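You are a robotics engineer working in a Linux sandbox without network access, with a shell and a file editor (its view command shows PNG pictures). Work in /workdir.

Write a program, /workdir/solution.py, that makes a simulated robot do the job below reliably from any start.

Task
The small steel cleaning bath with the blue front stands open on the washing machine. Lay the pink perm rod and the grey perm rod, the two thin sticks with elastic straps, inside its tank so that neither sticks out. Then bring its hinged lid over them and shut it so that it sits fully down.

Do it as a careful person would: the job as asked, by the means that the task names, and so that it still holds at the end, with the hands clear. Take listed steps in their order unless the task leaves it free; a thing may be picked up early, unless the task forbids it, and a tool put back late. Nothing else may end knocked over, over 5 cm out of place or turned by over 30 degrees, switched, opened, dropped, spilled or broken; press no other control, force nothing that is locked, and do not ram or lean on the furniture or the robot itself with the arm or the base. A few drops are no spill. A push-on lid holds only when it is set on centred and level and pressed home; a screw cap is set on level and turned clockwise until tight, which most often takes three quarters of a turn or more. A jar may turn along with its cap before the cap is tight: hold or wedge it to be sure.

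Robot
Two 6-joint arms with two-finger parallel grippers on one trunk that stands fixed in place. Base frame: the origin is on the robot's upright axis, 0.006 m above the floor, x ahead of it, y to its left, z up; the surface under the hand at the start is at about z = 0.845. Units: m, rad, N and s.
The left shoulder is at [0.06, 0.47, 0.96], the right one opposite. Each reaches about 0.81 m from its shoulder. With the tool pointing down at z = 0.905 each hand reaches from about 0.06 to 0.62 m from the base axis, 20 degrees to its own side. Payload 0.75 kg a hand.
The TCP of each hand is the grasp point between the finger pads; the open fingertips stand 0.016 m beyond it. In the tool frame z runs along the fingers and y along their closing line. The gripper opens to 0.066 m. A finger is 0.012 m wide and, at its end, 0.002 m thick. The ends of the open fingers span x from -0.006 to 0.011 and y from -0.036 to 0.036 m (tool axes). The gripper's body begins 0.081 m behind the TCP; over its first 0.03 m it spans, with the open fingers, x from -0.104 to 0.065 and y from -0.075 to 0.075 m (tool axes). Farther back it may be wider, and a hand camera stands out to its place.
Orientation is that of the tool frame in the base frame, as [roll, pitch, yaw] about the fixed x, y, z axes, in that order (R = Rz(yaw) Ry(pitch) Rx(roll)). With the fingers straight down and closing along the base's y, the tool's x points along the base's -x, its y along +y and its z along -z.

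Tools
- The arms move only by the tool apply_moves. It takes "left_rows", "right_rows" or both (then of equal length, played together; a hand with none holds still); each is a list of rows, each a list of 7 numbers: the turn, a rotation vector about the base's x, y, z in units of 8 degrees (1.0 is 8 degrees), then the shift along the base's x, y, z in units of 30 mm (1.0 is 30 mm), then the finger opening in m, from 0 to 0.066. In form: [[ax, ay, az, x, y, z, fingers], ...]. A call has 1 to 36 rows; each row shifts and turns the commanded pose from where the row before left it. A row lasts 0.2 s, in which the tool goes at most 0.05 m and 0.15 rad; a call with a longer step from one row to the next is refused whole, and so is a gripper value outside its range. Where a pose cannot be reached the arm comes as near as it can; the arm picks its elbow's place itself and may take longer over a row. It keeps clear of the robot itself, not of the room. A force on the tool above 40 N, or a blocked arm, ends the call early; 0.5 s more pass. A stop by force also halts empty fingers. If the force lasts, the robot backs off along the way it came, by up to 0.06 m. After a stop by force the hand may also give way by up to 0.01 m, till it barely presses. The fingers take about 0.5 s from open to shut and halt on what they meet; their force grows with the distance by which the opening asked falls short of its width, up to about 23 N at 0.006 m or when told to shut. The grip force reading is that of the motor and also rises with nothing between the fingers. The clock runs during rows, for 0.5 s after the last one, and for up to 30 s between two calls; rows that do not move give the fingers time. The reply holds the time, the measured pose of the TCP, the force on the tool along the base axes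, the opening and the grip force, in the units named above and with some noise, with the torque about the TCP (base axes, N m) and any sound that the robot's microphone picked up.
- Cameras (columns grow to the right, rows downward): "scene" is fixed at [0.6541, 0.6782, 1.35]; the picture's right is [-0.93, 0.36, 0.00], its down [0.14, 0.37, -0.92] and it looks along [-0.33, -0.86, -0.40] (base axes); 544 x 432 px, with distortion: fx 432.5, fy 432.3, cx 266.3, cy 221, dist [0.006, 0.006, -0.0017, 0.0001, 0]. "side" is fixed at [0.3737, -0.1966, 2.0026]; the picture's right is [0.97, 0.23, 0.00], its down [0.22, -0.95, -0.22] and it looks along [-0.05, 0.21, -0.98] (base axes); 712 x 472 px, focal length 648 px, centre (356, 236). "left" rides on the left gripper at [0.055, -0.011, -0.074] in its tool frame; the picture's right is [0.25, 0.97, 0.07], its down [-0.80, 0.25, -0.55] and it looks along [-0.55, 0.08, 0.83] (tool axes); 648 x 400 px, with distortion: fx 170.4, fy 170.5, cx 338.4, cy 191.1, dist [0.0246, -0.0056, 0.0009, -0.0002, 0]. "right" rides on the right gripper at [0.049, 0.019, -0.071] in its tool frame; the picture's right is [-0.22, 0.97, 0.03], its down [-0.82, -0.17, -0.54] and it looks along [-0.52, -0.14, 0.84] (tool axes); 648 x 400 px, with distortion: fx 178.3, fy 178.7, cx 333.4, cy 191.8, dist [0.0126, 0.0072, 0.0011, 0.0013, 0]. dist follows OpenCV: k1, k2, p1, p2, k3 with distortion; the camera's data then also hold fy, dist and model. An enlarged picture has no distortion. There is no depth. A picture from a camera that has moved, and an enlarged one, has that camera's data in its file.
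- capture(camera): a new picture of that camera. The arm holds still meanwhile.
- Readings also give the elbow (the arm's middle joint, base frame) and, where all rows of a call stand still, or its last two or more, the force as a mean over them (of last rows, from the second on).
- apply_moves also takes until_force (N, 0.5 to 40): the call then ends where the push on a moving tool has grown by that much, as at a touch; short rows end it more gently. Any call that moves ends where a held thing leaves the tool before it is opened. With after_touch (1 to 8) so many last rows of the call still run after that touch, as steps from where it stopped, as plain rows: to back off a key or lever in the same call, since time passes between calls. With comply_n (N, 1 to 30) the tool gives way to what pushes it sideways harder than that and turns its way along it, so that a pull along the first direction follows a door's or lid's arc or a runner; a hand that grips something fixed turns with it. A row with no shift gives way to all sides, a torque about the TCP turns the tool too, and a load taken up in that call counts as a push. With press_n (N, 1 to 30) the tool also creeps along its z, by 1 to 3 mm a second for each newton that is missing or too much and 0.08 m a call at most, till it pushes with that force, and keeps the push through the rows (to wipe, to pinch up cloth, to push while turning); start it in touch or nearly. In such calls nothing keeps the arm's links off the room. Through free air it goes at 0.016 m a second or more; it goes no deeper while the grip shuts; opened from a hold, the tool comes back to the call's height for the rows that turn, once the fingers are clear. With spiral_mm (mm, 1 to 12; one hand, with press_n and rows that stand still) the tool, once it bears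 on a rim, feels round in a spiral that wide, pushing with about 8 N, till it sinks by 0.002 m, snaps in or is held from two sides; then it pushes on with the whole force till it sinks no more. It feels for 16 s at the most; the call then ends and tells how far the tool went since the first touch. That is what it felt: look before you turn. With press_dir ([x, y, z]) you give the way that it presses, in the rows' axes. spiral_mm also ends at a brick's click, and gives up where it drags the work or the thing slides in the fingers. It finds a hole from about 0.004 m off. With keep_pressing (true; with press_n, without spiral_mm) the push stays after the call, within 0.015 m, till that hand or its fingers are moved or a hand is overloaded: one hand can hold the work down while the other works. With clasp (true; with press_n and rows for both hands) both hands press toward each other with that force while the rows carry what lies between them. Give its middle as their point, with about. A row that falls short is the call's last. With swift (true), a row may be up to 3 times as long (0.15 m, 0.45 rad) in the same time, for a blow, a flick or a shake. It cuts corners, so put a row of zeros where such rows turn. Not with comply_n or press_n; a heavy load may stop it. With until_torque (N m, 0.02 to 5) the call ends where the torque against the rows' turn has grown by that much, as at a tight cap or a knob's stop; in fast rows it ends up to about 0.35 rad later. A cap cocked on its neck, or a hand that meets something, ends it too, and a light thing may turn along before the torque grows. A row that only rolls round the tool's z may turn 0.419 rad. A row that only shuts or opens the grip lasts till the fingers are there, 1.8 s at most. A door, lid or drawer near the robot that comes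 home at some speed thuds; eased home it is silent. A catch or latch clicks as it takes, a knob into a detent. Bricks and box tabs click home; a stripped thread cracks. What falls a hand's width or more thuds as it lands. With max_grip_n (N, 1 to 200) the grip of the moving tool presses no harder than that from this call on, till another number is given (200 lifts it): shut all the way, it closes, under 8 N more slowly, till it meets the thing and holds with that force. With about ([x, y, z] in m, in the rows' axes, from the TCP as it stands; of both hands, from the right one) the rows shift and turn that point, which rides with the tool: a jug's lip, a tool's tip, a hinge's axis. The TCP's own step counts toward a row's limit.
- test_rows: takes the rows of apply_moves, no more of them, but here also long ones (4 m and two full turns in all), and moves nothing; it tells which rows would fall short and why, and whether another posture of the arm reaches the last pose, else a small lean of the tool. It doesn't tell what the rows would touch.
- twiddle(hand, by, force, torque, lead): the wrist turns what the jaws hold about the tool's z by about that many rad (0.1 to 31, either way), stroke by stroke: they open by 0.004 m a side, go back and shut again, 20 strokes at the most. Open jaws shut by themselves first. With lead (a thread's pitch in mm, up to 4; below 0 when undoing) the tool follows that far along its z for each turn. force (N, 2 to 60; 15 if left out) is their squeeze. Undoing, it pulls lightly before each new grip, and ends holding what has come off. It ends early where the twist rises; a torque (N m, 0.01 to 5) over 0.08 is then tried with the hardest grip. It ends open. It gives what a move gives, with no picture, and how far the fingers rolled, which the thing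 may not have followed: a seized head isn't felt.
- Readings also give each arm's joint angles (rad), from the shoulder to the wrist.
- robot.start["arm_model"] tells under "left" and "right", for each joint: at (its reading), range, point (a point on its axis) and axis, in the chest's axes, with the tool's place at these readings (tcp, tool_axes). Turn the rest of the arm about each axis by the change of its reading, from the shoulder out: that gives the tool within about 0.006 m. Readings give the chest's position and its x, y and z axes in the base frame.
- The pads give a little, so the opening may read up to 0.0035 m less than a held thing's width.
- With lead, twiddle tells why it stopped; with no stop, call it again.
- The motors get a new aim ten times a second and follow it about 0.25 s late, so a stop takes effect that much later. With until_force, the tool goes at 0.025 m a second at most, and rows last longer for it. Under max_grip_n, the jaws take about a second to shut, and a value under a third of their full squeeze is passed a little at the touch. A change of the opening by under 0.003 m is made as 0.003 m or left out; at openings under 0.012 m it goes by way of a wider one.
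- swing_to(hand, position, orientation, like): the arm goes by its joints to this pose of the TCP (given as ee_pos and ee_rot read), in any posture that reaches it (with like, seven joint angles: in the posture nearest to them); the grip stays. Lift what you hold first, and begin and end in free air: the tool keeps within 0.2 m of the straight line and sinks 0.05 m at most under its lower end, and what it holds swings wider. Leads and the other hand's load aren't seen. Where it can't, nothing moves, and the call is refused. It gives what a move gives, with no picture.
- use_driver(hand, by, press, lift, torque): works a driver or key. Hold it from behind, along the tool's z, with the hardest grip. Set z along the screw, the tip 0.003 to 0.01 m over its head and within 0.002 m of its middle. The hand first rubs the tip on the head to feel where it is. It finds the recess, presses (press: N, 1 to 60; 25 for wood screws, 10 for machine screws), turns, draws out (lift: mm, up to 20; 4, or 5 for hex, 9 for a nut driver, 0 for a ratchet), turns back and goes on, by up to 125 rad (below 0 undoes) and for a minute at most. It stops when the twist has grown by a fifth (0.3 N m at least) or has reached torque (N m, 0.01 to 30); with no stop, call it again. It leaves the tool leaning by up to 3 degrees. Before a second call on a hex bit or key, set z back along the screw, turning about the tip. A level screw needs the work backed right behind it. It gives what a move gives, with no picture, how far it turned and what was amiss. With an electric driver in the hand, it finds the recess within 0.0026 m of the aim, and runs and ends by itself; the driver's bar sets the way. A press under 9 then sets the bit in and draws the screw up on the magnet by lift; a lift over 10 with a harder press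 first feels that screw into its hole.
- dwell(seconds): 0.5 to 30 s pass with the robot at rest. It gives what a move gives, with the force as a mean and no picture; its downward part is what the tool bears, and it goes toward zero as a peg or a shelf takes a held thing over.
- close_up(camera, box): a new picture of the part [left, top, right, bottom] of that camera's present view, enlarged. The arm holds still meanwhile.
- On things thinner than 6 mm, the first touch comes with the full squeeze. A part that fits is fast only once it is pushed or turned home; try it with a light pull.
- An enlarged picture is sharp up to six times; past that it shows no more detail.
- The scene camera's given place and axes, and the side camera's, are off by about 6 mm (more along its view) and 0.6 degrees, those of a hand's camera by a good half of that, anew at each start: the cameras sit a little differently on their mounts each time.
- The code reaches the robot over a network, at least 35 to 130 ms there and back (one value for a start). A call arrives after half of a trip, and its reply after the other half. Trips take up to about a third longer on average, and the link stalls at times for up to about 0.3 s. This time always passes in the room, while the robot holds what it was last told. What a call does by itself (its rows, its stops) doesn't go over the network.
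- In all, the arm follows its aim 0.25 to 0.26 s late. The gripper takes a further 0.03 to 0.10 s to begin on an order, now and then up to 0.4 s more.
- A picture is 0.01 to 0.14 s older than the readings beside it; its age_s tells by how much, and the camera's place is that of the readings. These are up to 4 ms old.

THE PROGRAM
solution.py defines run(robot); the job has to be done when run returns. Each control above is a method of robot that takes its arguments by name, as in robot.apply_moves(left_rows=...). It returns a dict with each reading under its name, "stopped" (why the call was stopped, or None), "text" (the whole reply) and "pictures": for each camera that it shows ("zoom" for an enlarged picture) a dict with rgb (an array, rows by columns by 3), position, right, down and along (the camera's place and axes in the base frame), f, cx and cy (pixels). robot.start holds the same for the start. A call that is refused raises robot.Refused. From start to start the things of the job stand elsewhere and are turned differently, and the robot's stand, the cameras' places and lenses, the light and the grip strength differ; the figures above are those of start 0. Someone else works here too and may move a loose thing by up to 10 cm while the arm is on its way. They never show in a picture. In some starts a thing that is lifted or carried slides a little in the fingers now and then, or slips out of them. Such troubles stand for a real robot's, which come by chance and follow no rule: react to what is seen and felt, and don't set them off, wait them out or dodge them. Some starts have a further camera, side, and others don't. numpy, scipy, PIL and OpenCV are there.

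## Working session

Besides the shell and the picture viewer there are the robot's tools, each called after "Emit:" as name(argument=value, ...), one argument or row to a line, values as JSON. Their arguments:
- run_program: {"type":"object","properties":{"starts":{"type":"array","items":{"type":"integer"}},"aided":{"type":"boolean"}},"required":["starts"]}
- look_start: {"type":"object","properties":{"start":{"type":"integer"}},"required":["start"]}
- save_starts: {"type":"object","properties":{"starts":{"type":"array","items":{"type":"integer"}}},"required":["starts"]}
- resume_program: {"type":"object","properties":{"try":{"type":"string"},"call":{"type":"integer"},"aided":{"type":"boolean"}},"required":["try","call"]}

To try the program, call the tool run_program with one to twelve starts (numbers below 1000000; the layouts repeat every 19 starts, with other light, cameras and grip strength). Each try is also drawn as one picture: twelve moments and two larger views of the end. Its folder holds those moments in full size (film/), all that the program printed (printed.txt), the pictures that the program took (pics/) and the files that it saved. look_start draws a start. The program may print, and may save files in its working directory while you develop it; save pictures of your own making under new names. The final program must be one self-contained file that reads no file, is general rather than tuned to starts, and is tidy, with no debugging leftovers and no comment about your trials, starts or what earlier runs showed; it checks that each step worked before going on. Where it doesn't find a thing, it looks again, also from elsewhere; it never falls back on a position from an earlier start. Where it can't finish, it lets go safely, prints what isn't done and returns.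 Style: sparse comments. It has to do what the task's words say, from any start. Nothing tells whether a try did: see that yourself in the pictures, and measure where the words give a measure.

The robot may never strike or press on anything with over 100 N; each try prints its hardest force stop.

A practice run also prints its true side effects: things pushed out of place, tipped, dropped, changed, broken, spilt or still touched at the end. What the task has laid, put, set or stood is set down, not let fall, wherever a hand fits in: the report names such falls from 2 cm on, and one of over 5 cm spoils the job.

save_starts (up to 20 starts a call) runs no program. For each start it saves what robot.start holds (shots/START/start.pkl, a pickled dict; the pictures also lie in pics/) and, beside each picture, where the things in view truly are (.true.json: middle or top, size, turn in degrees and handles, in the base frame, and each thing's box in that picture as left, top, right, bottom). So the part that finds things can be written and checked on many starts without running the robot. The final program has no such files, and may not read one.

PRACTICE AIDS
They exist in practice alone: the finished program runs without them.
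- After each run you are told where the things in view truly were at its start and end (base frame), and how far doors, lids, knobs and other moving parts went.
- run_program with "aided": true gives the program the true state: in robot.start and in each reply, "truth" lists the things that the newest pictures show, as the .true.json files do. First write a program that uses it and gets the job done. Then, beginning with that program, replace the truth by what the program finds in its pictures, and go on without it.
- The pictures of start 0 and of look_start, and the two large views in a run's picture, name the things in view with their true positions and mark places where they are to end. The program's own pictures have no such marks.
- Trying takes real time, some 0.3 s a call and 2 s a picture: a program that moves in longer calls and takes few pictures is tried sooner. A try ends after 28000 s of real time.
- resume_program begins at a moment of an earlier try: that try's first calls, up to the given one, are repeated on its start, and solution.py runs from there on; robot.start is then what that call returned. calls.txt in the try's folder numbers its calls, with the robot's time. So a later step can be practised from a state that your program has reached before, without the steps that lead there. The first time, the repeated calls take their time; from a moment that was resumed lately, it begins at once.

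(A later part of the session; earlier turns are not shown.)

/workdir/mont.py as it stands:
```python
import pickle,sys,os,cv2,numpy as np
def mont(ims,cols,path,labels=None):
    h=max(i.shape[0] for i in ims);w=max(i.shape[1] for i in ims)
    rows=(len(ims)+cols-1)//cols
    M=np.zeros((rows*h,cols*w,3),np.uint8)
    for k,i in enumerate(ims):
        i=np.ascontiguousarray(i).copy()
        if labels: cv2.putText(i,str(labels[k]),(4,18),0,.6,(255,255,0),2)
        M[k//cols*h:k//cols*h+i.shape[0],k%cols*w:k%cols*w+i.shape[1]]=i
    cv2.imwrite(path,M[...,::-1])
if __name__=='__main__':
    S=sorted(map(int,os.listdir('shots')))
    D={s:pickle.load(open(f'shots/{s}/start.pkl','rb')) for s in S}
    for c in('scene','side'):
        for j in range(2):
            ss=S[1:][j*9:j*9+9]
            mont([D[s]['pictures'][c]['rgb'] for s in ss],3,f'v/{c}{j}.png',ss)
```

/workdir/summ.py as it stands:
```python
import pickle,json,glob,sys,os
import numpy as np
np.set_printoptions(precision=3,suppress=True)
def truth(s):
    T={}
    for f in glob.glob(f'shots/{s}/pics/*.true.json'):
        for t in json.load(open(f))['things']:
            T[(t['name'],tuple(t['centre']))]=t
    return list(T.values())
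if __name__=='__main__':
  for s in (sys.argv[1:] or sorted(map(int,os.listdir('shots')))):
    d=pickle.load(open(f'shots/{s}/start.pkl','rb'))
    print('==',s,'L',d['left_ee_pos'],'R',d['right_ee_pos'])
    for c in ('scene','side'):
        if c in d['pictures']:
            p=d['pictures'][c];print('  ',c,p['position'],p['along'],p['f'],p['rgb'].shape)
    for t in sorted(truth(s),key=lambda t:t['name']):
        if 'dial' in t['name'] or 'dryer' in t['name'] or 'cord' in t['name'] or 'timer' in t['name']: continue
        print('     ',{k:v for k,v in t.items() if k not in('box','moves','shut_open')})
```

```bash
cd /workdir; cat src/3_rods.py; sed -n 1,97p src/2_bath.py; cat exp/rec.py exp/wrap.py
```

```text
# ---------------------------------------------------------------- rods and other things on the work top

ROD_HALF, ROD_END, ROD_WAIST, ROD_HEIGHT = 0.0382, 0.0065, 0.0041, 0.0075
STATIONS = np.linspace(-0.93, 0.93, 12)
PROFILE = ROD_WAIST + (ROD_END - ROD_WAIST) * np.abs(STATIONS)
BLACK = -1.15  # tone against the bare top


@dataclass(frozen=True)
class Rod:
    colour: str
    middle: np.ndarray
    yaw: float
    half: float = ROD_HALF
    match: float = 0.0

    @property
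    def points(self):
        return rod_points(self.middle, heading(self.yaw))


def heading(yaw):
    return vec(np.cos(yaw), np.sin(yaw), 0)


def rod_points(middle, direction):
    """Centres of balls as thick as the rod's ends that fill it."""
    return middle[..., None, :] + scaled(np.linspace(-1, 1, 7) * (ROD_HALF - ROD_END), direction[..., None, :])


def backdrop(view, bath, point, radius):
    """The tone of the bright, bare surface round a point."""
    around = point + grid(*[np.linspace(-radius, radius, 25)] * 2, [0])
    tones = view.pick(view.tone, view.project(around))[bath.leaves_seen(view, around)]
    if len(tones) < 10:
        tones = view.tone[::8, ::8].reshape(-1, 3)
    return np.median(tones[tones[:, 1] >= np.median(tones[:, 1])], axis=0)


def colour_match(view, bath, colour, point, radius):
    """For each pixel, how much it looks like that rod, from 0 to 1. On the top, grey has to be thin and darker."""
    tones = view.tone - backdrop(view, bath, point, radius)
    red, green, blue = np.moveaxis(tones, -1, 0)
    if colour == "pink":
        margins = [red - green - 0.12, blue - green + 0.1]
    else:
        margins = [0.25 - (red - green), 0.45 - np.ptp(tones, axis=-1)]
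        if point[2] < bath.z + TANK_FLOOR:
            disc = cv2.getStructuringElement(cv2.MORPH_ELLIPSE, (int(0.028 * view.scale(point)) | 1,) * 2)
            beside = cv2.morphologyEx(green, cv2.MORPH_CLOSE, disc)
            margins += [beside - green - 0.06, beside + 1.0, green - beside - BLACK - 0.05]
    return np.clip(np.min(margins, 0) / 0.12, 0, 1)


def rod_match(view, bath, hue, middle, yaw, half):
    """How well the picture shows a rod's colour and waisted outline, with no edges going on past its ends."""
    def edge(points, normals):
        pixels = view.project(points)
        normals = unit(view.project(points + 0.001 * normals) - pixels)
        slopes = view.blend(view.slope, pixels + np.multiply.outer((0, -blur, blur), normals))
        steep = (np.abs((slopes * normals).sum(-1)) - 2 * np.abs((slopes * normals[..., ::-1]) @ [1, -1])).clip(1e-6)
        crest = (steep[0] / steep.max(0)) ** 3 * steep[0] / (steep[0] + view.faint)
        return np.where(bath.leaves_seen(view, points), crest, 0.3).mean(-1)

    blur = max(1.2, 0.0007 * view.scale(middle.mean(0)))
    middle, direction = middle[:, None], heading(yaw)[:, None]
    across = unit(np.cross(direction, middle - view.origin))
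    axis = middle + scaled(np.outer(half, STATIONS), direction)
    seen = bath.leaves_seen(view, axis)
    sides, fills, ends = [], [], []
    for sign in (-1, 1):
        flank = scaled(np.outer(half / ROD_HALF, PROFILE), sign * across)
        sides.append(edge(axis + flank, across))
        fills.append(np.where(seen, view.pick(hue, view.project(axis + 0.55 * flank)), 0.7).mean(-1))
        end = middle + scaled(sign * half[:, None], direction)
        ray = unit(end - view.origin)
        outward = sign * np.cross(ray, across)
        cap = scaled(np.abs((ray * direction).sum(-1)) * [0.9, 1, 0.9], outward) + scaled([-0.45, 0, 0.45], across)
        past = scaled([1.5, 1.5, 2.4, 2.4], sign * direction) + scaled([-0.85, 0.85] * 2, across)
        ends.append(edge(end + ROD_END * cap, outward) - 0.7 * edge(end + ROD_END * past, across))
    return (sum(sides) + np.minimum(*sides) + sum(ends)) / 5 * np.minimum(0.4 * (sum(fills) + np.minimum(*fills)), 1)


def fit_rod(view, bath, hue, rod):
    """Slide the rod and each of its ends in turn to where they match best."""
    doubt = ROD_HALF * (0.05 + 0.022 / norm(rod.middle - view.origin))
    along, across = heading(rod.yaw + np.array([0, np.pi / 2]))
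    moves = np.array([[*0.003 * across, 0, 0], [0, 0, 0, 0.08, 0], [*0.015 * along, 0, 0],
                      *[[*0.006 * sign * along, 0, 0.006] for sign in (-1, 1)],
                      *[[*0.002 * sign * across, 0.002 / ROD_HALF, 0] for sign in (-1, 1)]])
    for move in np.vstack([moves, moves, moves / 3]):
        trials = [*rod.middle, rod.yaw, rod.half] + np.outer(np.linspace(-1, 1, 41), move)
        trials[:, 4] = trials[:, 4].clip(ROD_HALF - doubt, ROD_HALF + doubt)
        scores = rod_match(view, bath, hue, trials[:, :3], *trials[:, 3:].T)
        best = trials[scores.argmax()]
        rod = Rod(rod.colour, best[:3], *best[3:], scores.max())
    return rod


def search_rod(view, bath, colour, centre, reach):
    """The likeliest poses, best first, of a rod whose middle is level with the centre and within reach of it."""
    hue = colour_match(view, bath, colour, centre, np.clip(reach, 0.06, 0.2))
    places = centre + grid(*[np.arange(-reach, reach, 0.002)] * 2, [0])
    places = places[bath.leaves_seen(view, places) & (view.pick(hue, view.project(places)) > 0.3)
                    & ((tank_room(bath.to_own(places)) > 0) == (centre[2] > bath.z + TANK_FLOOR))]
    if not len(places):
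        return []
    reward = view.edge_reward(max(1.2, 0.0012 * view.scale(centre)))
    stations = np.r_[-1.6, -1.3, STATIONS, 1.3, 1.6]
    within = np.abs(stations) < 1
    yaws, scores = np.arange(36) * np.pi / 36, []
    for direction in heading(yaws):
        flank = scaled(np.interp(stations, STATIONS, PROFILE), unit(np.cross(direction, places - view.origin))[:, None])
        pixels = view.project(places[:, None] + scaled(ROD_HALF * stations, direction) + [flank, -flank])
        column, row = np.moveaxis(np.clip(np.rint(pixels), 0, view.size - 1).astype(int), -1, 0)
        sides = reward[direction_bins(pixels[:, :, -1:] - pixels[:, :, :1]), row, column] @ np.where(within, 1, -2)
        filled = view.pick(hue, pixels.mean(0))
        scores.append((sides.sum(0) + sides.min(0) + filled @ np.where(within, 0.5, -1)) * filled[:, within].mean(-1))
    rods = [fit_rod(view, bath, hue, Rod(colour, places[k], yaws[np.argmax(scores, 0)[k]], size * ROD_HALF))
            for k in peaks(places, np.max(scores, 0), 0.005 + reach / 30, 4 + int(40 * reach))
            for size in ((1,) if reach > 0.1 else (0.9, 1, 1.13))]
    return [rods[k] for k in peaks(np.array([rod.middle for rod in rods]), [rod.match for rod in rods], 0.025, 4)]


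def lies_on_top(view, bath, rod):
    """Whether the same surface shows on both sides of a rod, unlike beside a strip of trim below the top's edge."""
    across = unit(np.cross(heading(rod.yaw), rod.middle - view.origin))
    beside = rod.points[:, None, None] + scaled(np.outer((-1, 1), np.arange(0.009, 0.02, 0.002)), across)
    tones = (view.pick(view.tone, view.project(beside)) - backdrop(view, bath, rod.middle, 0.06))[..., 1]
    return np.ptp(np.median(tones * bath.leaves_seen(view, beside), 0).max(-1)) < 0.55


@dataclass(frozen=True)
class Sighting:
    view: View
    rod: Rod
    doubt: float  # how far the line of sight may miss the rod

    @property
    def ray(self):
        return unit(self.rod.middle - self.view.origin)

    def aligned(self, middle):
        """The view, shifted so that the rod in it lies at that place and has about its usual size."""
        trust = 0.75 * (self.rod.match > 0.6 and abs(self.ray @ heading(self.rod.yaw)) < 0.6)
        origin = middle + (self.view.origin - self.rod.middle) * (ROD_HALF / self.rod.half) ** trust
        return self.view.fixed([*self.view.fix[:3], *(origin - self.view.given_origin)])


def merged(sightings):
    """The rod that fits all its sightings best."""
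    rods = [sighting.rod for sighting in sightings]
    weights = [(np.eye(3) - np.outer(sighting.ray, sighting.ray))[:2, :2] / sighting.doubt ** 2
               for sighting in sightings]
    place = np.linalg.solve(sum(weights), sum(weight @ rod.middle[:2] for weight, rod in zip(weights, rods)))
    steepest = min(sightings, key=lambda sighting: sighting.ray[2] * sighting.rod.match).rod
    return replace(steepest, middle=vec(*place, steepest.middle[2]), match=np.mean([rod.match for rod in rods]))


def find_cord(views, bath, rod):
    """Points near the rod that look like cord or plug in every view that shows them."""
    points = rod.middle + grid(*[np.arange(-0.12, 0.121, 0.004)] * 2, np.arange(-0.002, 0.13, 0.004))
    points = points[(tank_room(bath.to_own(points)) < -0.02) & (cKDTree(rod.points).query(points)[0] > 0.013)]
    support = np.zeros(len(points))
    for view in views:
        scale = view.scale(rod.middle)
        black = ((view.tone - backdrop(view, bath, rod.middle, 0.08)).max(-1) < BLACK + 0.15).astype(np.uint8)
        broad = cv2.morphologyEx(black, cv2.MORPH_OPEN, np.ones((int(0.06 * scale) | 1,) * 2, np.uint8))
        pixels = view.project(points)
        seen = bath.leaves_seen(view, points, 0.004)
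        near_black, near_broad = (view.pick(cv2.distanceTransform(1 - mask, cv2.DIST_L2, 3), pixels) < reach * scale
                                  for mask, reach in ((black, 0.002 + 0.02 * norm(points - rod.middle)), (broad, 0.02)))
        keep = near_black | ~seen
        points, support = points[keep], (support + (seen & ~near_broad))[keep]
    return points[support >= min(len(views), 2)]


def find_mugs(views, bath):
    """Feet of coloured, upright things about as big as a mug."""
    feet = grid(np.arange(*WORK_AREA[0], 0.008), np.arange(*WORK_AREA[1], 0.008), [bath.z])
    feet = feet[tank_room(bath.to_own(feet)) < -0.045]
    sweep, height = grid(np.linspace(-1.1, 1.1, 6), np.linspace(0.012, 0.085, 5)).T
    scores = np.zeros(len(feet))
    for view in views:
        facing = np.arctan2(*(view.origin - feet).T[1::-1])
        wall = feet[:, None] + 0.04 * heading(facing[:, None] + sweep) + scaled(height, Z)
        tones = view.pick(view.tone, view.project(wall)) - backdrop(view, bath, bath.foot, 0.2)
        seen = bath.leaves_seen(view, wall + 0.3 * unit(wall - view.origin), 0.005)
        scores += (seen * np.where(tones[..., 2] - tones[..., 0] > 0.45, 1, -1)).mean(1)
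    return [feet[k] for k in peaks(feet, np.where(scores > 0.4, scores, -np.inf), 0.15, 2)]


def find_unfit(views, bath):
    """Points at the height of the top where it is not seen to be bare."""
    points = grid(np.arange(0.15, 0.75, 0.006), np.arange(-0.32, 0.32, 0.006), [bath.z])
    bare, marked = np.zeros((2, len(points)), bool)
    for view in views:
        pixels = view.project(points)
        seen = bath.leaves_seen(view, points, 0.008)
        odd = np.abs(view.pick(view.tone, pixels) - backdrop(view, bath, bath.foot, 0.17)).max(-1) > 0.5
        bare, marked = bare | seen, marked | seen & odd
    return points[marked | ~bare]


# ---------------------------------------------------------------- pictures

EDGE_BINS = 12


class View:
    """A picture without distortion, with a correction (turn, shift) of its camera's given pose."""

    def __init__(self, camera, picture, robot_parts):
        self.camera, self.slack = camera, camera.slack
        self.posture = camera.arm and camera.arm.model.solve(*camera.arm.pose)
        self.focal = np.array([picture["f"], picture.get("fy", picture["f"])])
        self.middle = np.array([picture["cx"], picture["cy"]]) - 0.5
        self.given_origin, self.given_axes = self.origin, self.axes = camera.true_pose(*picture_pose(picture))
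        self.fix = np.zeros(6)
        rgb = np.ascontiguousarray(picture["rgb"], np.uint8)
        if picture.get("dist") is not None:
            lens = np.vstack([np.column_stack([np.diag(self.focal), self.middle]), Z])
            maps = cv2.initUndistortRectifyMap(lens, np.array(picture["dist"], float), None, lens,
                                               rgb.shape[1::-1], cv2.CV_32FC1)
            rgb = cv2.remap(rgb, *maps, cv2.INTER_CUBIC, borderMode=cv2.BORDER_REPLICATE)
        self.size = np.array(rgb.shape[1::-1])
        self.tone = np.log(cv2.GaussianBlur(rgb.astype(np.float32), (0, 0), 0.7) + 12)
        self.free = self._uncovered(robot_parts)
        self.edge_distance = self._edge_distance()

    def _uncovered(self, robot_parts):
        covered = np.zeros(self.tone.shape[:2], np.uint8)
        for part in robot_parts:
            ahead = part[self.depth(part) > 0.004]
            if len(ahead) > 2:
                cv2.fillConvexPoly(covered, cv2.convexHull(self.project(ahead).astype(np.int32)), 1)
        dark = self.tone.max(-1) < np.percentile(self.tone, 95) - 0.6
        margin = int(0.06 * self.focal[0]) if self.camera.arm else 2
        return ~(dark & (cv2.dilate(covered, np.ones((2 * margin + 1,) * 2, np.uint8)) > 0))

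    def _edge_distance(self):
        """For each direction, the distance in pixels to the nearest edge that runs that way."""
        slopes = np.stack([cv2.Scharr(self.tone, -1, *order) / 32 for order in ((1, 0), (0, 1))], -1)
        red, green, blue = np.moveaxis(slopes, 2, 0)
        self.slope = grey = slopes.mean(2)
        for tint in (0.4 * (blue - red), red - green):
            self.slope = np.where((norm(tint) > norm(self.slope) + 0.01)[..., None], tint, self.slope)
        self.slope *= cv2.erode(self.free.astype(np.uint8), np.ones((5, 5), np.uint8))[..., None]
        self.faint = max(0.01, 3 * np.percentile(norm(grey), 40))
        steep = (self.slope * 100 / self.faint).astype(np.int16)
        edges = cv2.Canny(steep[..., 0].copy(), steep[..., 1].copy(), 100, 200, L2gradient=True) > 0
        course = np.arctan2(self.slope[..., 0], -self.slope[..., 1])
        step = np.pi / EDGE_BINS
        blank = [~edges | (np.abs(wrap(course - k * step, np.pi)) > step) for k in range(EDGE_BINS)]
        return np.stack([cv2.distanceTransform(b.astype(np.uint8), cv2.DIST_L2, 5) for b in blank]).clip(0, 999)

    def fixed(self, fix):
        view = copy.copy(self)
        view.fix = np.array(fix, float)
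        view.axes, view.origin = turn(view.fix[:3]) @ self.given_axes, self.given_origin + view.fix[3:]
        return view

    def depth(self, points):
        return (points - self.origin) @ self.axes[:, 2]

    def scale(self, point):
        """Pixels per metre."""
        return self.focal[0] / max(self.depth(point), 0.6 * norm(point - self.origin))

    def project(self, points):
        local = (points - self.origin) @ self.axes
        return np.clip(local[..., :2] / np.maximum(local[..., 2:], 1e-4) * self.focal + self.middle, -2e4, 2e4)

    def pick(self, image, pixels):
        index = np.clip(np.rint(pixels), 0, self.size - 1).astype(int)
        return image[index[..., 1], index[..., 0]]

    def blend(self, image, pixels):
        flat = pixels.reshape(-1, 2)
        padded = np.resize(flat, (len(flat) // 1024 + 1, 1024, 2)).astype(np.float32)
        values = cv2.remap(image, padded, None, cv2.INTER_LINEAR, borderMode=cv2.BORDER_REPLICATE)
        return values.reshape(-1, *image.shape[2:])[:len(flat)].reshape(pixels.shape[:-1] + image.shape[2:])

    def shows(self, pixels):
        return ((pixels > 1) & (pixels < self.size - 2)).all(-1) & self.pick(self.free, pixels)

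    def edge_reward(self, tolerance):
        """Nearness to an edge of each direction, less what chance would give thereabouts."""
        near = np.exp(-0.5 * (self.edge_distance / np.float32(tolerance)) ** 2)
        return np.stack([layer - cv2.blur(layer, (int(20 * tolerance) | 1,) * 2) for layer in near])


# ---------------------------------------------------------------- the bath

HALF_LENGTH, HALF_WIDTH, RIM, FLOAT_LEVEL, TANK_FLOOR = 0.1, 0.066, 0.121, 0.092, 0.062
HINGE = np.array([0, HALF_WIDTH, 0.128])
LID_MIDDLE, LID_HALF = np.array([0, -0.0679, -0.0025]), np.array([0.1, 0.0644, 0.0015])
HANDLE_RADIUS = 0.0037
TIMER = np.array([0.05, -0.073, 0.055])



import pickle as _pk
class Rec:
    def __init__(s,r,drop=()):
        s.r=r; s.Refused=r.Refused; s.n=0; s.start=dict(r.start); s.start['pictures']={k:v for k,v in r.start['pictures'].items() if k not in drop}
        s.f=open('rec.pkl','wb'); _pk.dump(('start',{},s.start),s.f); s.truth=r.start.get('truth')
    def __getattr__(s,n):
        def f(**k):
            o=getattr(s.r,n)(**k); s.n+=1; _pk.dump((n,k,o),s.f); s.f.flush(); s.truth=o.get('truth',s.truth)
            return o
        return f

import time as _t, traceback as _tb
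_run = run
def _fmt(w):
    if isinstance(w,(float,np.floating)): return f'{w:.4g}'
    if isinstance(w,np.ndarray): return np.array2string(w,precision=3 if np.abs(w).max(initial=0)<1.5 else 1,suppress_small=True,max_line_width=300)
    if isinstance(w,Rod): return f'<{w.colour} {_fmt(w.middle)} {np.degrees(w.yaw):.0f} h{w.half*1e3:.1f} m{w.match:.2f}>'
    if isinstance(w,Bath): return f'<bath {_fmt(w.foot)} {np.degrees(w.yaw):.1f} lid {np.degrees(w.lid):.1f}>'
    if isinstance(w,Grip): return f'<off {w.offset*1e3:.0f} pitch {np.degrees(w.pitch):.0f}>'
    if isinstance(w,(list,tuple)): return '('+' '.join(map(_fmt,w))+')'
    return str(w)
def run(robot):
    global note, REC
    REC = robot = Rec(robot, drop=DROP); f=open('log.txt','w'); t0=_t.time()
    def note(*w): print(f'{robot.n:3d} {_t.time()-t0:3.0f}s',*map(_fmt,w),file=f,flush=True)
    D=open('dump.pkl','wb')
    def slim(a):
        if isinstance(a,View): return dict(view=1,name=a.camera.name,rgb=np.clip(np.rint(np.exp(a.tone)-12),0,255).astype('u1'),free=np.packbits(a.free),**{k:getattr(a,k) for k in('focal','middle','origin','axes','given_origin','given_axes','fix','slack','size')})
        if isinstance(a,(Bath,Rod)): return dict(cls=type(a).__name__,**a.__dict__)
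        if isinstance(a,(list,tuple)): return [slim(x) for x in a]
        return a
    def spy(name):
        g=globals()[name]
        def h(*a):
            r=g(*a); _pk.dump((name,robot.n,slim(a),slim(r)),D); D.flush(); return r
        globals()[name]=h
    for n in ('search_rod','find_cord','measure_lid'): spy(n)
    _faults(robot)
    try: _run(robot)
    except Exception as e:
        note(_tb.format_exc()); print('EXC',repr(e))
    note('end')
```

```bash
cd /workdir; grep -v "watch\|register\|mugs" runs/020_start972852/log.txt | cut -c1-190 | head -150; cat exp/trace.py
```

```text
  4  15s bath <bath [ 0.433 -0.057  0.847] 25.8 lid 100.6> ((0.7563 2.958) (0.7875 3.582))
 12  51s bath <bath [ 0.418 -0.038  0.843] 25.9 lid 99.9> ((0.8791 2.959) (0.7928 3.59) (0.6297 3.25) (0.7608 3.384))
 15  65s spot side <pink [0.399 0.212 0.85 ] 20 h37.6 m0.87>
 18  75s zeros [ 0.4 -0.3 -0.2 -3.1  1.7  2.4] [3.4 2.9 5.9]
 19  77s spot left <pink [0.388 0.217 0.85 ] 20 h40.2 m0.91>
 19  77s cord 1696 0.04967
 22  88s zeros [-0.533  0.637  0.776 -1.273 -0.844  0.305] [-3.7  7.7  1.8]
 23  90s spot left <pink [0.397 0.217 0.85 ] 19 h38.7 m0.90>
 23  90s cord 2784 0.04967
 25  99s zeros [-0.3  0.1  1.5 -1.4 -0.9  0.5] [-0.2  5.   1.6]
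 26 101s spot left <pink [0.394 0.212 0.85 ] 20 h37.6 m0.86>
 26 101s cord 2799 0.04967
 26 101s rod <pink [0.395 0.214 0.85 ] 20 h40.2 m0.89>
 32 159s spot right <pink [0.403 0.214 0.85 ] 20 h36.0 m0.67>
 32 159s hover off [ 7.6 -0.1  0. ] -0.08319 lean 30 fix [-7.6  0.1  0. ]
 34 163s spot right <pink [0.39  0.212 0.85 ] 21 h40.6 m0.71>
 34 163s hover off [-4.7 -1.7  0. ] 0.3416 lean 30 fix [4.7 1.7 0. ]
 43 184s touch 0.002556
 44 188s gap 0
 44 188s SETBACK the pink rod is not between the fingers
 54 216s follow <bath [ 0.418 -0.039  0.843] 25.9 lid 99.9>
 56 220s spot side <pink [0.396 0.223 0.851] 11 h37.4 m0.87>
 58 228s zeros [-0.208  0.23   1.395 -1.4   -0.826  0.77 ] [1.1 4.4 0.2]
 59 231s spot left <pink [0.39  0.223 0.851] 13 h37.7 m0.88>
 59 231s cord 1311 0.06603
 61 240s zeros [-0.436  0.374  1.225 -1.35  -0.702  0.563] [ 0.4  2.3 -0.9]
 62 242s spot left <pink [0.394 0.224 0.851] 12 h38.1 m0.89>
 62 242s cord 2200 0.06603
 64 252s zeros [-0.419  0.287  1.258 -1.35  -0.663  0.529] [ 1.1  1.8 -1.3]
 65 254s spot left <pink [0.39  0.225 0.851] 12 h37.9 m0.92>
 65 254s cord 2725 0.06039
 65 254s rod <pink [0.394 0.223 0.851] 13 h37.7 m0.87>
 69 295s spot left <pink [0.386 0.226 0.851] 11 h39.4 m0.92>
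 69 295s hover off [-7.1  3.   0. ] -1.321 lean 0 fix [ 6.6 -2.6 -3.4]
 71 298s spot left <pink [0.393 0.223 0.851] 12 h38.5 m0.92>
 71 298s hover off [-0.41   0.207  0.   ] 0.2648 lean 0 fix [ 0.325 -0.129 -0.815]
 82 313s touch 0.0008365
 83 316s gap 0.0127
 98 351s drop left 0.005365 [ 0.6 -0.6  5.4] gap 0.0127
108 375s spot scene <pink [0.316 0.032 0.851] 98 h36.2 m0.83>
112 386s zeros [-0.427  0.527  1.043 -1.296 -0.616  0.545] [ 0.2  1.4 -2.2]
113 388s spot left <pink [0.315 0.034 0.851] 98 h35.9 m0.79>
113 388s cord 2563 0.06624
115 397s zeros [-0.494  0.631  0.736 -1.205 -0.481  0.531] [-0.5  1.4 -4.3]
116 399s spot left <pink [0.315 0.035 0.851] 97 h37.4 m0.85>
116 399s cord 2707 0.03462
118 409s zeros [-0.461  0.563  0.787 -1.167 -0.45   0.603] [-0.   1.4 -4.8]
119 412s spot left <pink [0.312 0.038 0.851] 95 h36.2 m0.69>
119 412s cord 2063 0.04765
119 412s rod <pink [0.316 0.033 0.851] 98 h36.2 m0.81>
126 447s spot right <pink [0.312 0.037 0.851] 98 h38.5 m0.75>
126 447s hover off [-3.3  3.8  0. ] 0.01883 lean -22 fix [ 3.6 -3.6 -0.7]
139 466s touch -0.01227
140 468s gap 0.0352
140 468s SETBACK the pink rod is not between the fingers
150 489s follow <bath [ 0.418 -0.039  0.843] 25.9 lid 99.9>
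152 492s spot side <pink [0.331 0.071 0.851] 14 h35.7 m0.27>
156 502s zeros [-0.48   0.559  0.747 -1.167 -0.443  0.549] [ 0.1  1.4 -5. ]
157 505s spot left <pink [0.316 0.031 0.851] 98 h38.1 m0.71>
159 509s spot scene <pink [0.316 0.032 0.851] 98 h36.3 m0.84>
162 519s zeros [-0.509  0.665  0.663 -1.161 -0.42   0.527] [-0.3  1.1 -5. ]
163 521s spot left <pink [0.316 0.033 0.851] 98 h36.6 m0.82>
163 521s cord 503 0.03438
165 530s zeros [-0.514  0.689  0.581 -1.154 -0.393  0.551] [-0.6  1.1 -5.6]
166 532s spot left <pink [0.315 0.033 0.851] 97 h37.5 m0.85>
166 533s cord 3094 0.03422
168 542s zeros [-0.507  0.673  0.552 -1.147 -0.352  0.577] [-0.4  1.  -5.9]
169 545s spot left <pink [0.315 0.036 0.851] 96 h36.2 m0.68>
169 545s cord 2258 0.05939
169 545s rod <pink [0.316 0.033 0.851] 98 h36.3 m0.83>
174 599s spot right <pink [0.313 0.037 0.851] 99 h38.6 m0.77>
174 599s hover off [-3.5  4.   0. ] 1.201 lean -30 fix [ 3.9 -3.8 -0.9]
187 617s touch -0.01716
188 618s gap 0.0355
188 618s SETBACK the pink rod is not between the fingers
198 640s follow <bath [ 0.418 -0.039  0.843] 25.9 lid 99.9>
200 643s spot side <pink [0.33  0.071 0.851] 16 h36.4 m0.27>
204 654s zeros [-0.485  0.709  0.508 -1.156 -0.334  0.569] [-0.1  1.1 -5.9]
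205 656s spot left <pink [0.316 0.033 0.851] 98 h35.8 m0.73>
207 660s spot scene <pink [0.316 0.033 0.851] 98 h36.3 m0.80>
210 670s zeros [-0.499  0.779  0.465 -1.15  -0.322  0.55 ] [-0.3  0.9 -5.8]
211 673s spot left <pink [0.315 0.034 0.851] 97 h36.0 m0.81>
211 673s cord 1443 0.064
213 682s zeros [-0.515  0.759  0.463 -1.153 -0.323  0.554] [-0.3  0.7 -6.1]
214 684s spot left <pink [0.317 0.032 0.851] 98 h37.3 m0.84>
214 684s cord 3262 0.04102
216 693s zeros [-0.518  0.766  0.421 -1.155 -0.291  0.564] [-0.3  0.7 -6.2]
217 696s spot left <pink [0.315 0.036 0.851] 98 h36.7 m0.64>
217 696s cord 2118 0.06069
217 696s rod <pink [0.316 0.033 0.851] 98 h36.3 m0.81>
222 731s spot right <pink [0.312 0.037 0.851] 98 h38.8 m0.73>
222 731s hover off [-3.5  3.5  0. ] -0.114 lean -22 fix [ 4.  -3.2 -1.3]
235 751s touch -0.01233
236 753s gap 0.0323
236 753s SETBACK the pink rod is not between the fingers
246 776s follow <bath [ 0.418 -0.039  0.843] 25.9 lid 99.9>
248 779s spot side <pink [0.345 0.067 0.851] 3 h37.8 m0.35>
252 790s zeros [-0.521  0.778  0.411 -1.153 -0.292  0.571] [-0.3  0.7 -6.2]
253 792s spot left <pink [0.315 0.031 0.851] 98 h35.4 m0.72>
255 796s spot scene <pink [0.316 0.033 0.851] 98 h36.4 m0.82>
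258 806s zeros [-0.532  0.829  0.383 -1.15  -0.283  0.562] [-0.5  0.5 -6.1]
259 808s spot left <pink [0.315 0.033 0.851] 98 h36.3 m0.85>
259 808s cord 635 0.03989
261 818s zeros [-0.532  0.844  0.35  -1.145 -0.278  0.566] [-0.6  0.6 -6.2]
262 820s spot left <pink [0.313 0.034 0.851] 97 h37.6 m0.84>
262 821s cord 3191 0.03433
264 830s zeros [-0.524  0.836  0.35  -1.142 -0.273  0.579] [-0.5  0.6 -6.3]
265 833s spot left <pink [0.314 0.037 0.851] 98 h36.4 m0.64>
265 833s cord 2318 0.05193
265 833s rod <pink [0.316 0.033 0.851] 98 h36.3 m0.84>
270 871s spot right <pink [0.312 0.036 0.851] 98 h38.7 m0.75>
270 871s hover off [-3.5  3.2  0. ] 0.3815 lean -22 fix [ 3.9 -3.  -1.1]
282 889s touch -0.01216
283 891s gap 0.0343
283 891s SETBACK the pink rod is not between the fingers
293 912s follow <bath [ 0.418 -0.039  0.843] 25.9 lid 99.9>
295 915s spot side <pink [0.346 0.067 0.851] 3 h38.9 m0.35>
299 926s zeros [-0.501  0.864  0.326 -1.149 -0.262  0.591] [-0.3  0.7 -6.3]
300 929s spot left <pink [0.315 0.033 0.851] 98 h35.1 m0.68>
302 934s spot scene <pink [0.316 0.033 0.851] 98 h36.3 m0.81>
305 944s zeros [-0.506  0.892  0.312 -1.148 -0.259  0.582] [-0.4  0.6 -6.2]
306 946s spot left <pink [0.316 0.034 0.851] 97 h36.1 m0.79>
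306 946s cord 574 0.06598
308 955s zeros [-0.498  0.901  0.292 -1.15  -0.255  0.599] [-0.5  0.6 -6.3]
309 957s spot left <pink [0.314 0.034 0.851] 97 h37.4 m0.84>
309 958s cord 3057 0.03421
311 968s zeros [-0.492  0.891  0.29  -1.147 -0.245  0.612] [-0.4  0.6 -6.4]
312 970s spot left <pink [0.314 0.036 0.851] 96 h35.7 m0.64>
312 970s cord 2483 0.06181
312 970s rod <pink [0.316 0.033 0.851] 98 h36.3 m0.80>
317 1005s spot right <pink [0.312 0.036 0.851] 98 h38.3 m0.75>
317 1005s hover off [-3.7  3.4  0. ] -0.1516 lean -22 fix [ 3.8 -3.4 -0.2]
330 1023s touch -0.01123
331 1025s gap 0.0347
331 1025s SETBACK the pink rod is not between the fingers
341 1046s follow <bath [ 0.418 -0.039  0.843] 25.9 lid 99.9>
343 1049s spot side <pink [0.342 0.068 0.851] 4 h35.7 m0.36>
347 1060s zeros [-0.471  0.907  0.266 -1.15  -0.231  0.612] [-0.2  0.7 -6.4]
348 1063s spot left <pink [0.316 0.032 0.851] 98 h35.6 m0.70>
350 1067s spot scene <pink [0.316 0.033 0.851] 98 h36.4 m0.82>
353 1077s zeros [-0.485  0.93   0.256 -1.152 -0.228  0.601] [-0.4  0.6 -6.3]
354 1079s spot left <pink [0.316 0.033 0.851] 98 h36.6 m0.85>
354 1079s cord 643 0.0224
356 1088s zeros [-0.424  0.933  0.232 -1.17  -0.208  0.651] [-0.   0.8 -6.6]
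357 1091s spot left <pink [0.318 0.033 0.851] 99 h37.9 m0.67>
357 1091s cord 5874 0.0224
360 1103s zeros [-0.422  0.917  0.237 -1.166 -0.201  0.658] [ 0.   0.8 -6.7]
361 1106s spot left <pink [0.315 0.036 0.851] 98 h36.5 m0.66>
361 1106s cord 5973 0.06458
361 1106s rod <pink [0.316 0.033 0.851] 98 h36.4 m0.83>
import sys; sys.path.insert(0,'/workdir')
from dev import *
# trace.py run a-b a-b ...
L=load(sys.argv[1])
for r in sys.argv[2:]:
  a,b=map(int,r.split('-')); last={}
  for n in range(1,b+1):
    name,k,o=L[n]
    if name!='apply_moves': continue
    s=[x for x in k if x.endswith('rows')][0][:-5]; R=np.array(k[s+'_rows']); p=np.array(o[s+'_ee_pos'])
    if n>=a: print(n,s[0],len(R),'cmd',np.round(R[:,3:6].sum(0)*30,1),'moved',np.round((p-last.get(s,p))*1e3,1),'F',np.round(o[s+'_contact_force']),'gap %.1f'%(o[s+'_finger_gap']*1e3),o['stopped'] or '',[l for l in o['text'].split('\n') if 'sound' in l or 'heard' in l] or '')
    last[s]=p
  print()
```

```bash
cd /workdir; python exp/trace.py runs/020_start972852 35-45 86-99 126-141; cat pics.py; cat dev.py; python pics.py 3 640 runs/020_start972852:108,113,126,149,32,34
```

```text
from dev import *
# pics.py cols width run:n,n,... run:n...
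cols,w=int(sys.argv[1]),int(sys.argv[2]); I=[];Lb=[]
if os.path.exists('v/a.png'): os.remove('v/a.png')
for a in sys.argv[3:]:
    r,ns=a.split(':'); L=load(r)
    for n in ns.split(','):
        im=list(L[int(n)][2]['pictures'].values())[0]['rgb']
        I.append(cv2.resize(im,(w,im.shape[0]*w//im.shape[1]),interpolation=cv2.INTER_AREA));Lb.append(r.split('start')[1]+':'+n)
mont(I,cols,'v/a.png',Lb)
import time,sys,glob
exec(''.join(open(f).read() for f in sorted(glob.glob('/workdir/src/*.py'))))
from summ import *
from mont import mont
def tb(T):
    b=[t for t in T if t['name']=='ultrasonic bath'][0]; l=[t for t in T if t['name']=='ultrasonic bath lid'][0]
    return Bath(*b['centre'][:2],b['centre'][2]-.0612,np.radians(b['yaw']),np.radians(l['now']))
def load(d):
    f=open(glob.glob(f'/workdir/runs/{d}')[0]+'/rec.pkl','rb'); L=[]
    while True:
        try: L.append(pickle.load(f))
        except EOFError: return L
def rgb(v): return np.clip(np.exp(v.tone)-12,0,255).astype('u1')
def draw(v,b=None,rods=(),pts=None):
    im=rgb(v).copy()
    if b is not None:
        P,S,seen=b.edges_in(v)
        for p in P[seen]: cv2.circle(im,tuple(np.rint(p).astype(int)),1,(0,255,0),-1)
    for r in rods:
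        for p in v.project(r.points): cv2.circle(im,tuple(np.rint(p).astype(int)),1,(255,255,0),-1)
    if pts is not None:
        for p in v.project(pts): cv2.circle(im,tuple(np.rint(p).astype(int)),1,(255,0,0),-1)
    return im
def rectv(v,o,a,b,ra,rb,res=.0004,g=.02):
    A=np.arange(*ra,res);B=np.arange(*rb,res)
    im=cv2.remap(rgb(v),v.project(o+A[None,:,None]*a+B[:,None,None]*b).astype('f4'),None,cv2.INTER_CUBIC);o2=im.copy()
    for t in np.arange(-.4,.4,g):
        i=int(round((t-ra[0])/res));j=int(round((t-rb[0])/res));col=(255,0,0) if abs(t)<1e-6 else (0,255,0)
        cv2.line(o2,(i,0),(i,9999),col);cv2.line(o2,(0,j),(9999,j),col)
    return cv2.addWeighted(im,.8,o2,.2,0)
class Fake:
    def __init__(s,st): s.start=st
    def capture(s,camera): return s.start
def shot(s): return Rig(Fake(pickle.load(open(f'/workdir/shots/{s}/start.pkl','rb'))))
def fat(a,edges=False):
    if isinstance(a,list): return [fat(x,edges) for x in a]
    if isinstance(a,dict) and 'cls' in a: a=dict(a); return globals()[a.pop('cls')](**a)
    if isinstance(a,dict) and 'view' in a:
        v=View.__new__(View); v.__dict__.update(a); v.tone=np.log(a['rgb'].astype('f4')+12); v.free=np.unpackbits(a['free'])[:a['rgb'][...,0].size].reshape(a['rgb'].shape[:2])>0
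        if edges: v.edge_distance=v._edge_distance()
        return v
    return a
def dumps(run,name):
    f=open(f'/workdir/runs/{run}/dump.pkl','rb')
    while True:
        try: d=pickle.load(f)
        except (EOFError,pickle.UnpicklingError): return
        if d[0]==name: yield d[1],fat(d[2],True),fat(d[3])
def item(f,edges=False):
    d=pickle.load(open(f,'rb')); return fat(d[2],edges),fat(d[3])
def crop(v,c,r,w=300,im=None):
    p=v.project(c); h=r*v.scale(c); M=np.array([[2*h/w,0,p[0]-h],[0,2*h/w,p[1]-h]])
    return cv2.warpAffine(rgb(v) if im is None else im,M,(w,w),flags=cv2.WARP_INVERSE_MAP|cv2.INTER_CUBIC)
def cropb(v,b,c,r,w=400):
    im=crop(v,c,r,w).copy(); p=v.project(c); h=r*v.scale(c); P,S,seen=b.edges_in(v)
    for q,s in zip((P-p+h)*w/2/h,seen):
        if s: cv2.circle(im,tuple(np.rint(q).astype(int)),1,(0,255,0),-1)
    return imTraceback (most recent call last):
  File "/workdir/exp/trace.py", line 4, in <module>
    L=load(sys.argv[1])
  File "/workdir/dev.py", line 9, in load
    f=open(glob.glob(f'/workdir/runs/{d}')[0]+'/rec.pkl','rb'); L=[]
           ~~~~~~~~~~~~~~~~~~~~~~~~~~~~~~~^^^
IndexError: list index out of range
Traceback (most recent call last):
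  File "/workdir/pics.py", line 6, in <module>
    r,ns=a.split(':'); L=load(r)
                         ~~~~^^^
  File "/workdir/dev.py", line 9, in load
    f=open(glob.glob(f'/workdir/runs/{d}')[0]+'/rec.pkl','rb'); L=[]
           ~~~~~~~~~~~~~~~~~~~~~~~~~~~~~~~^^^
IndexError: list index out of range
```

View /workdir/v/a.png

```text
The path /workdir/v/a.png does not exist. Please provide a valid path.
```

```bash
cd /workdir; python exp/trace.py 020_start972852 35-45 86-99 126-141; python pics.py 3 640 020_start972852:108,113,126,149,32,34
```

```text
36 r 4 cmd [0. 0. 0.] moved [0.1 0.  0.1] F [ -7. -18.   2.] gap 36.0  
37 r 5 cmd [  0.8   6.5 -18. ] moved [  1.9   7.1 -18.2] F [-10. -26.   3.] gap 36.0  
38 r 4 cmd [  2.6   3.6 -11.6] moved [  1.5   3.6 -10.3] F [-11. -29.   3.] gap 35.8  
39 r 3 cmd [ 2.6  1.9 -6.4] moved [ 2.1  3.3 -7.1] F [-11. -30.   3.] gap 35.8  
40 r 3 cmd [ 1.9  0.2 -4. ] moved [ 1.2  0.6 -1.9] F [-12. -28.   5.] gap 35.8  
41 r 3 cmd [ 1.3  0.3 -4. ] moved [ 1.9  1.4 -0.1] F [-11. -26.   5.] gap 35.7  
42 r 3 cmd [-0.7 -1.3 -4.7] moved [ 0.1 -0.2  0. ] F [ -8. -23.   4.] gap 35.4  
43 r 1 cmd [0.  0.  6.3] moved [ 0.1 -0.9 -0.2] F [ -7. -18.   2.] gap 35.2  
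44 r 4 cmd [ 0.   0.  -6.3] moved [ 1.6 -1.  -3.9] F [2. 6. 5.] gap 0.0  
45 r 4 cmd [0. 0. 0.] moved [-0.9  0.4 -0.1] F [ -6. -19.  -1.] gap 19.6  

86 l 4 cmd [ 5.   2.2 19.1] moved [ 6.3  0.2 19.1] F [-1. -1. -9.] gap 12.7  
87 l 4 cmd [ 3.6  3.5 22.8] moved [ 2.3  3.4 21.4] F [-1. -1. -8.] gap 12.7  
89 l 27 cmd [-109.8 -170.1  -35.6] moved [-106.6 -162.4  -18.9] F [-7. 11.  1.] gap 12.7  
90 l 3 cmd [ 1.7 -5.4  0.9] moved [ 3.1 -5.8  1.1] F [-4.  8.  2.] gap 12.7  
91 l 5 cmd [ -2.1  -2.2 -20.9] moved [ -0.7  -6.6 -15.8] F [ 3. -1.  6.] gap 12.7  
92 l 4 cmd [  1.2  -0.1 -13.3] moved [ -1.3  -1.8 -14.3] F [ 0. -3.  7.] gap 12.7  
93 l 3 cmd [ 2. -1. -6.] moved [ 1.7  0.  -8.6] F [-4.  6.  4.] gap 12.7  
94 l 3 cmd [ 0.6 -2.  -4.3] moved [ 1.7 -1.1 -3.8] F [-3.  7.  4.] gap 12.7  
95 l 3 cmd [-0.7 -2.1 -4. ] moved [ 1.  -3.1 -2. ] F [0. 2. 5.] gap 12.7  
96 l 3 cmd [-1.3  0.7 -4. ] moved [-0.2 -1.   0. ] F [-1.  0.  9.] gap 12.7  
97 l 3 cmd [-1.2  0.6 -3.3] moved [-0.8  0.4 -0.6] F [-2.  3.  6.] gap 12.7  
98 l 1 cmd [0.  0.  3.3] moved [ 0.   0.1 -0.1] F [-2.  4.  4.] gap 12.7  
99 l 4 cmd [0. 0. 0.] moved [ 0.1 -0.1  0.1] F [ 3. -2.  2.] gap 19.8  

128 r 4 cmd [0. 0. 0.] moved [-0.2  0.3  0.6] F [-0. -2. -6.] gap 35.8  
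129 r 8 cmd [  0.6   0.2 -44. ] moved [  0.3   3.9 -16.8] F [1. 7. 6.] gap 35.8  
130 r 4 cmd [  4.2  -1.7 -12.7] moved [  4.1  -1.9 -13.1] F [-0.  2.  4.] gap 35.8  
131 r 3 cmd [-0.4  0.9 -6.1] moved [-0.1 -0.3 -7.5] F [2. 8. 6.] gap 35.8  
132 r 3 cmd [ 1.9  1.4 -3. ] moved [-0.2 -0.7 -3.8] F [ -7. -17.   0.] gap 35.8  
133 r 3 cmd [ 2.1  1.1 -4.7] moved [ 3.1  2.9 -2.9] F [-1. -1.  5.] gap 35.8  
134 r 3 cmd [-0.4 -1.6 -4.3] moved [-0.1 -2.4 -6.4] F [ 4. 11.  4.] gap 35.8  
135 r 3 cmd [ 0.8  2.9 -1.5] moved [-0.4  0.2 -2.7] F [ -8. -25.  -0.] gap 35.8  
136 r 3 cmd [ 0.3 -0.3 -5.6] moved [ 0.6  1.6 -1.8] F [ -6. -11.   5.] gap 35.8  
137 r 3 cmd [-0.1 -1.4 -4.9] moved [ 0.4  0.5 -0.7] F [ 2. 19. 14.] gap 35.7  
138 r 3 cmd [-0.3 -1.2 -4. ] moved [ 0.  -0.1  0. ] F [-4. -4. 12.] gap 35.7  
139 r 1 cmd [0.  0.  4.9] moved [-0.1 -0.2  0. ] F [ -7. -13.   8.] gap 36.0  
140 r 4 cmd [ 0.   0.  -4.7] moved [0.1 0.  0.1] F [-4. -4. 12.] gap 35.2  
141 r 4 cmd [0. 0. 0.] moved [-1.7  0.   0. ] F [ -7. -19.  -2.] gap 43.5  
```

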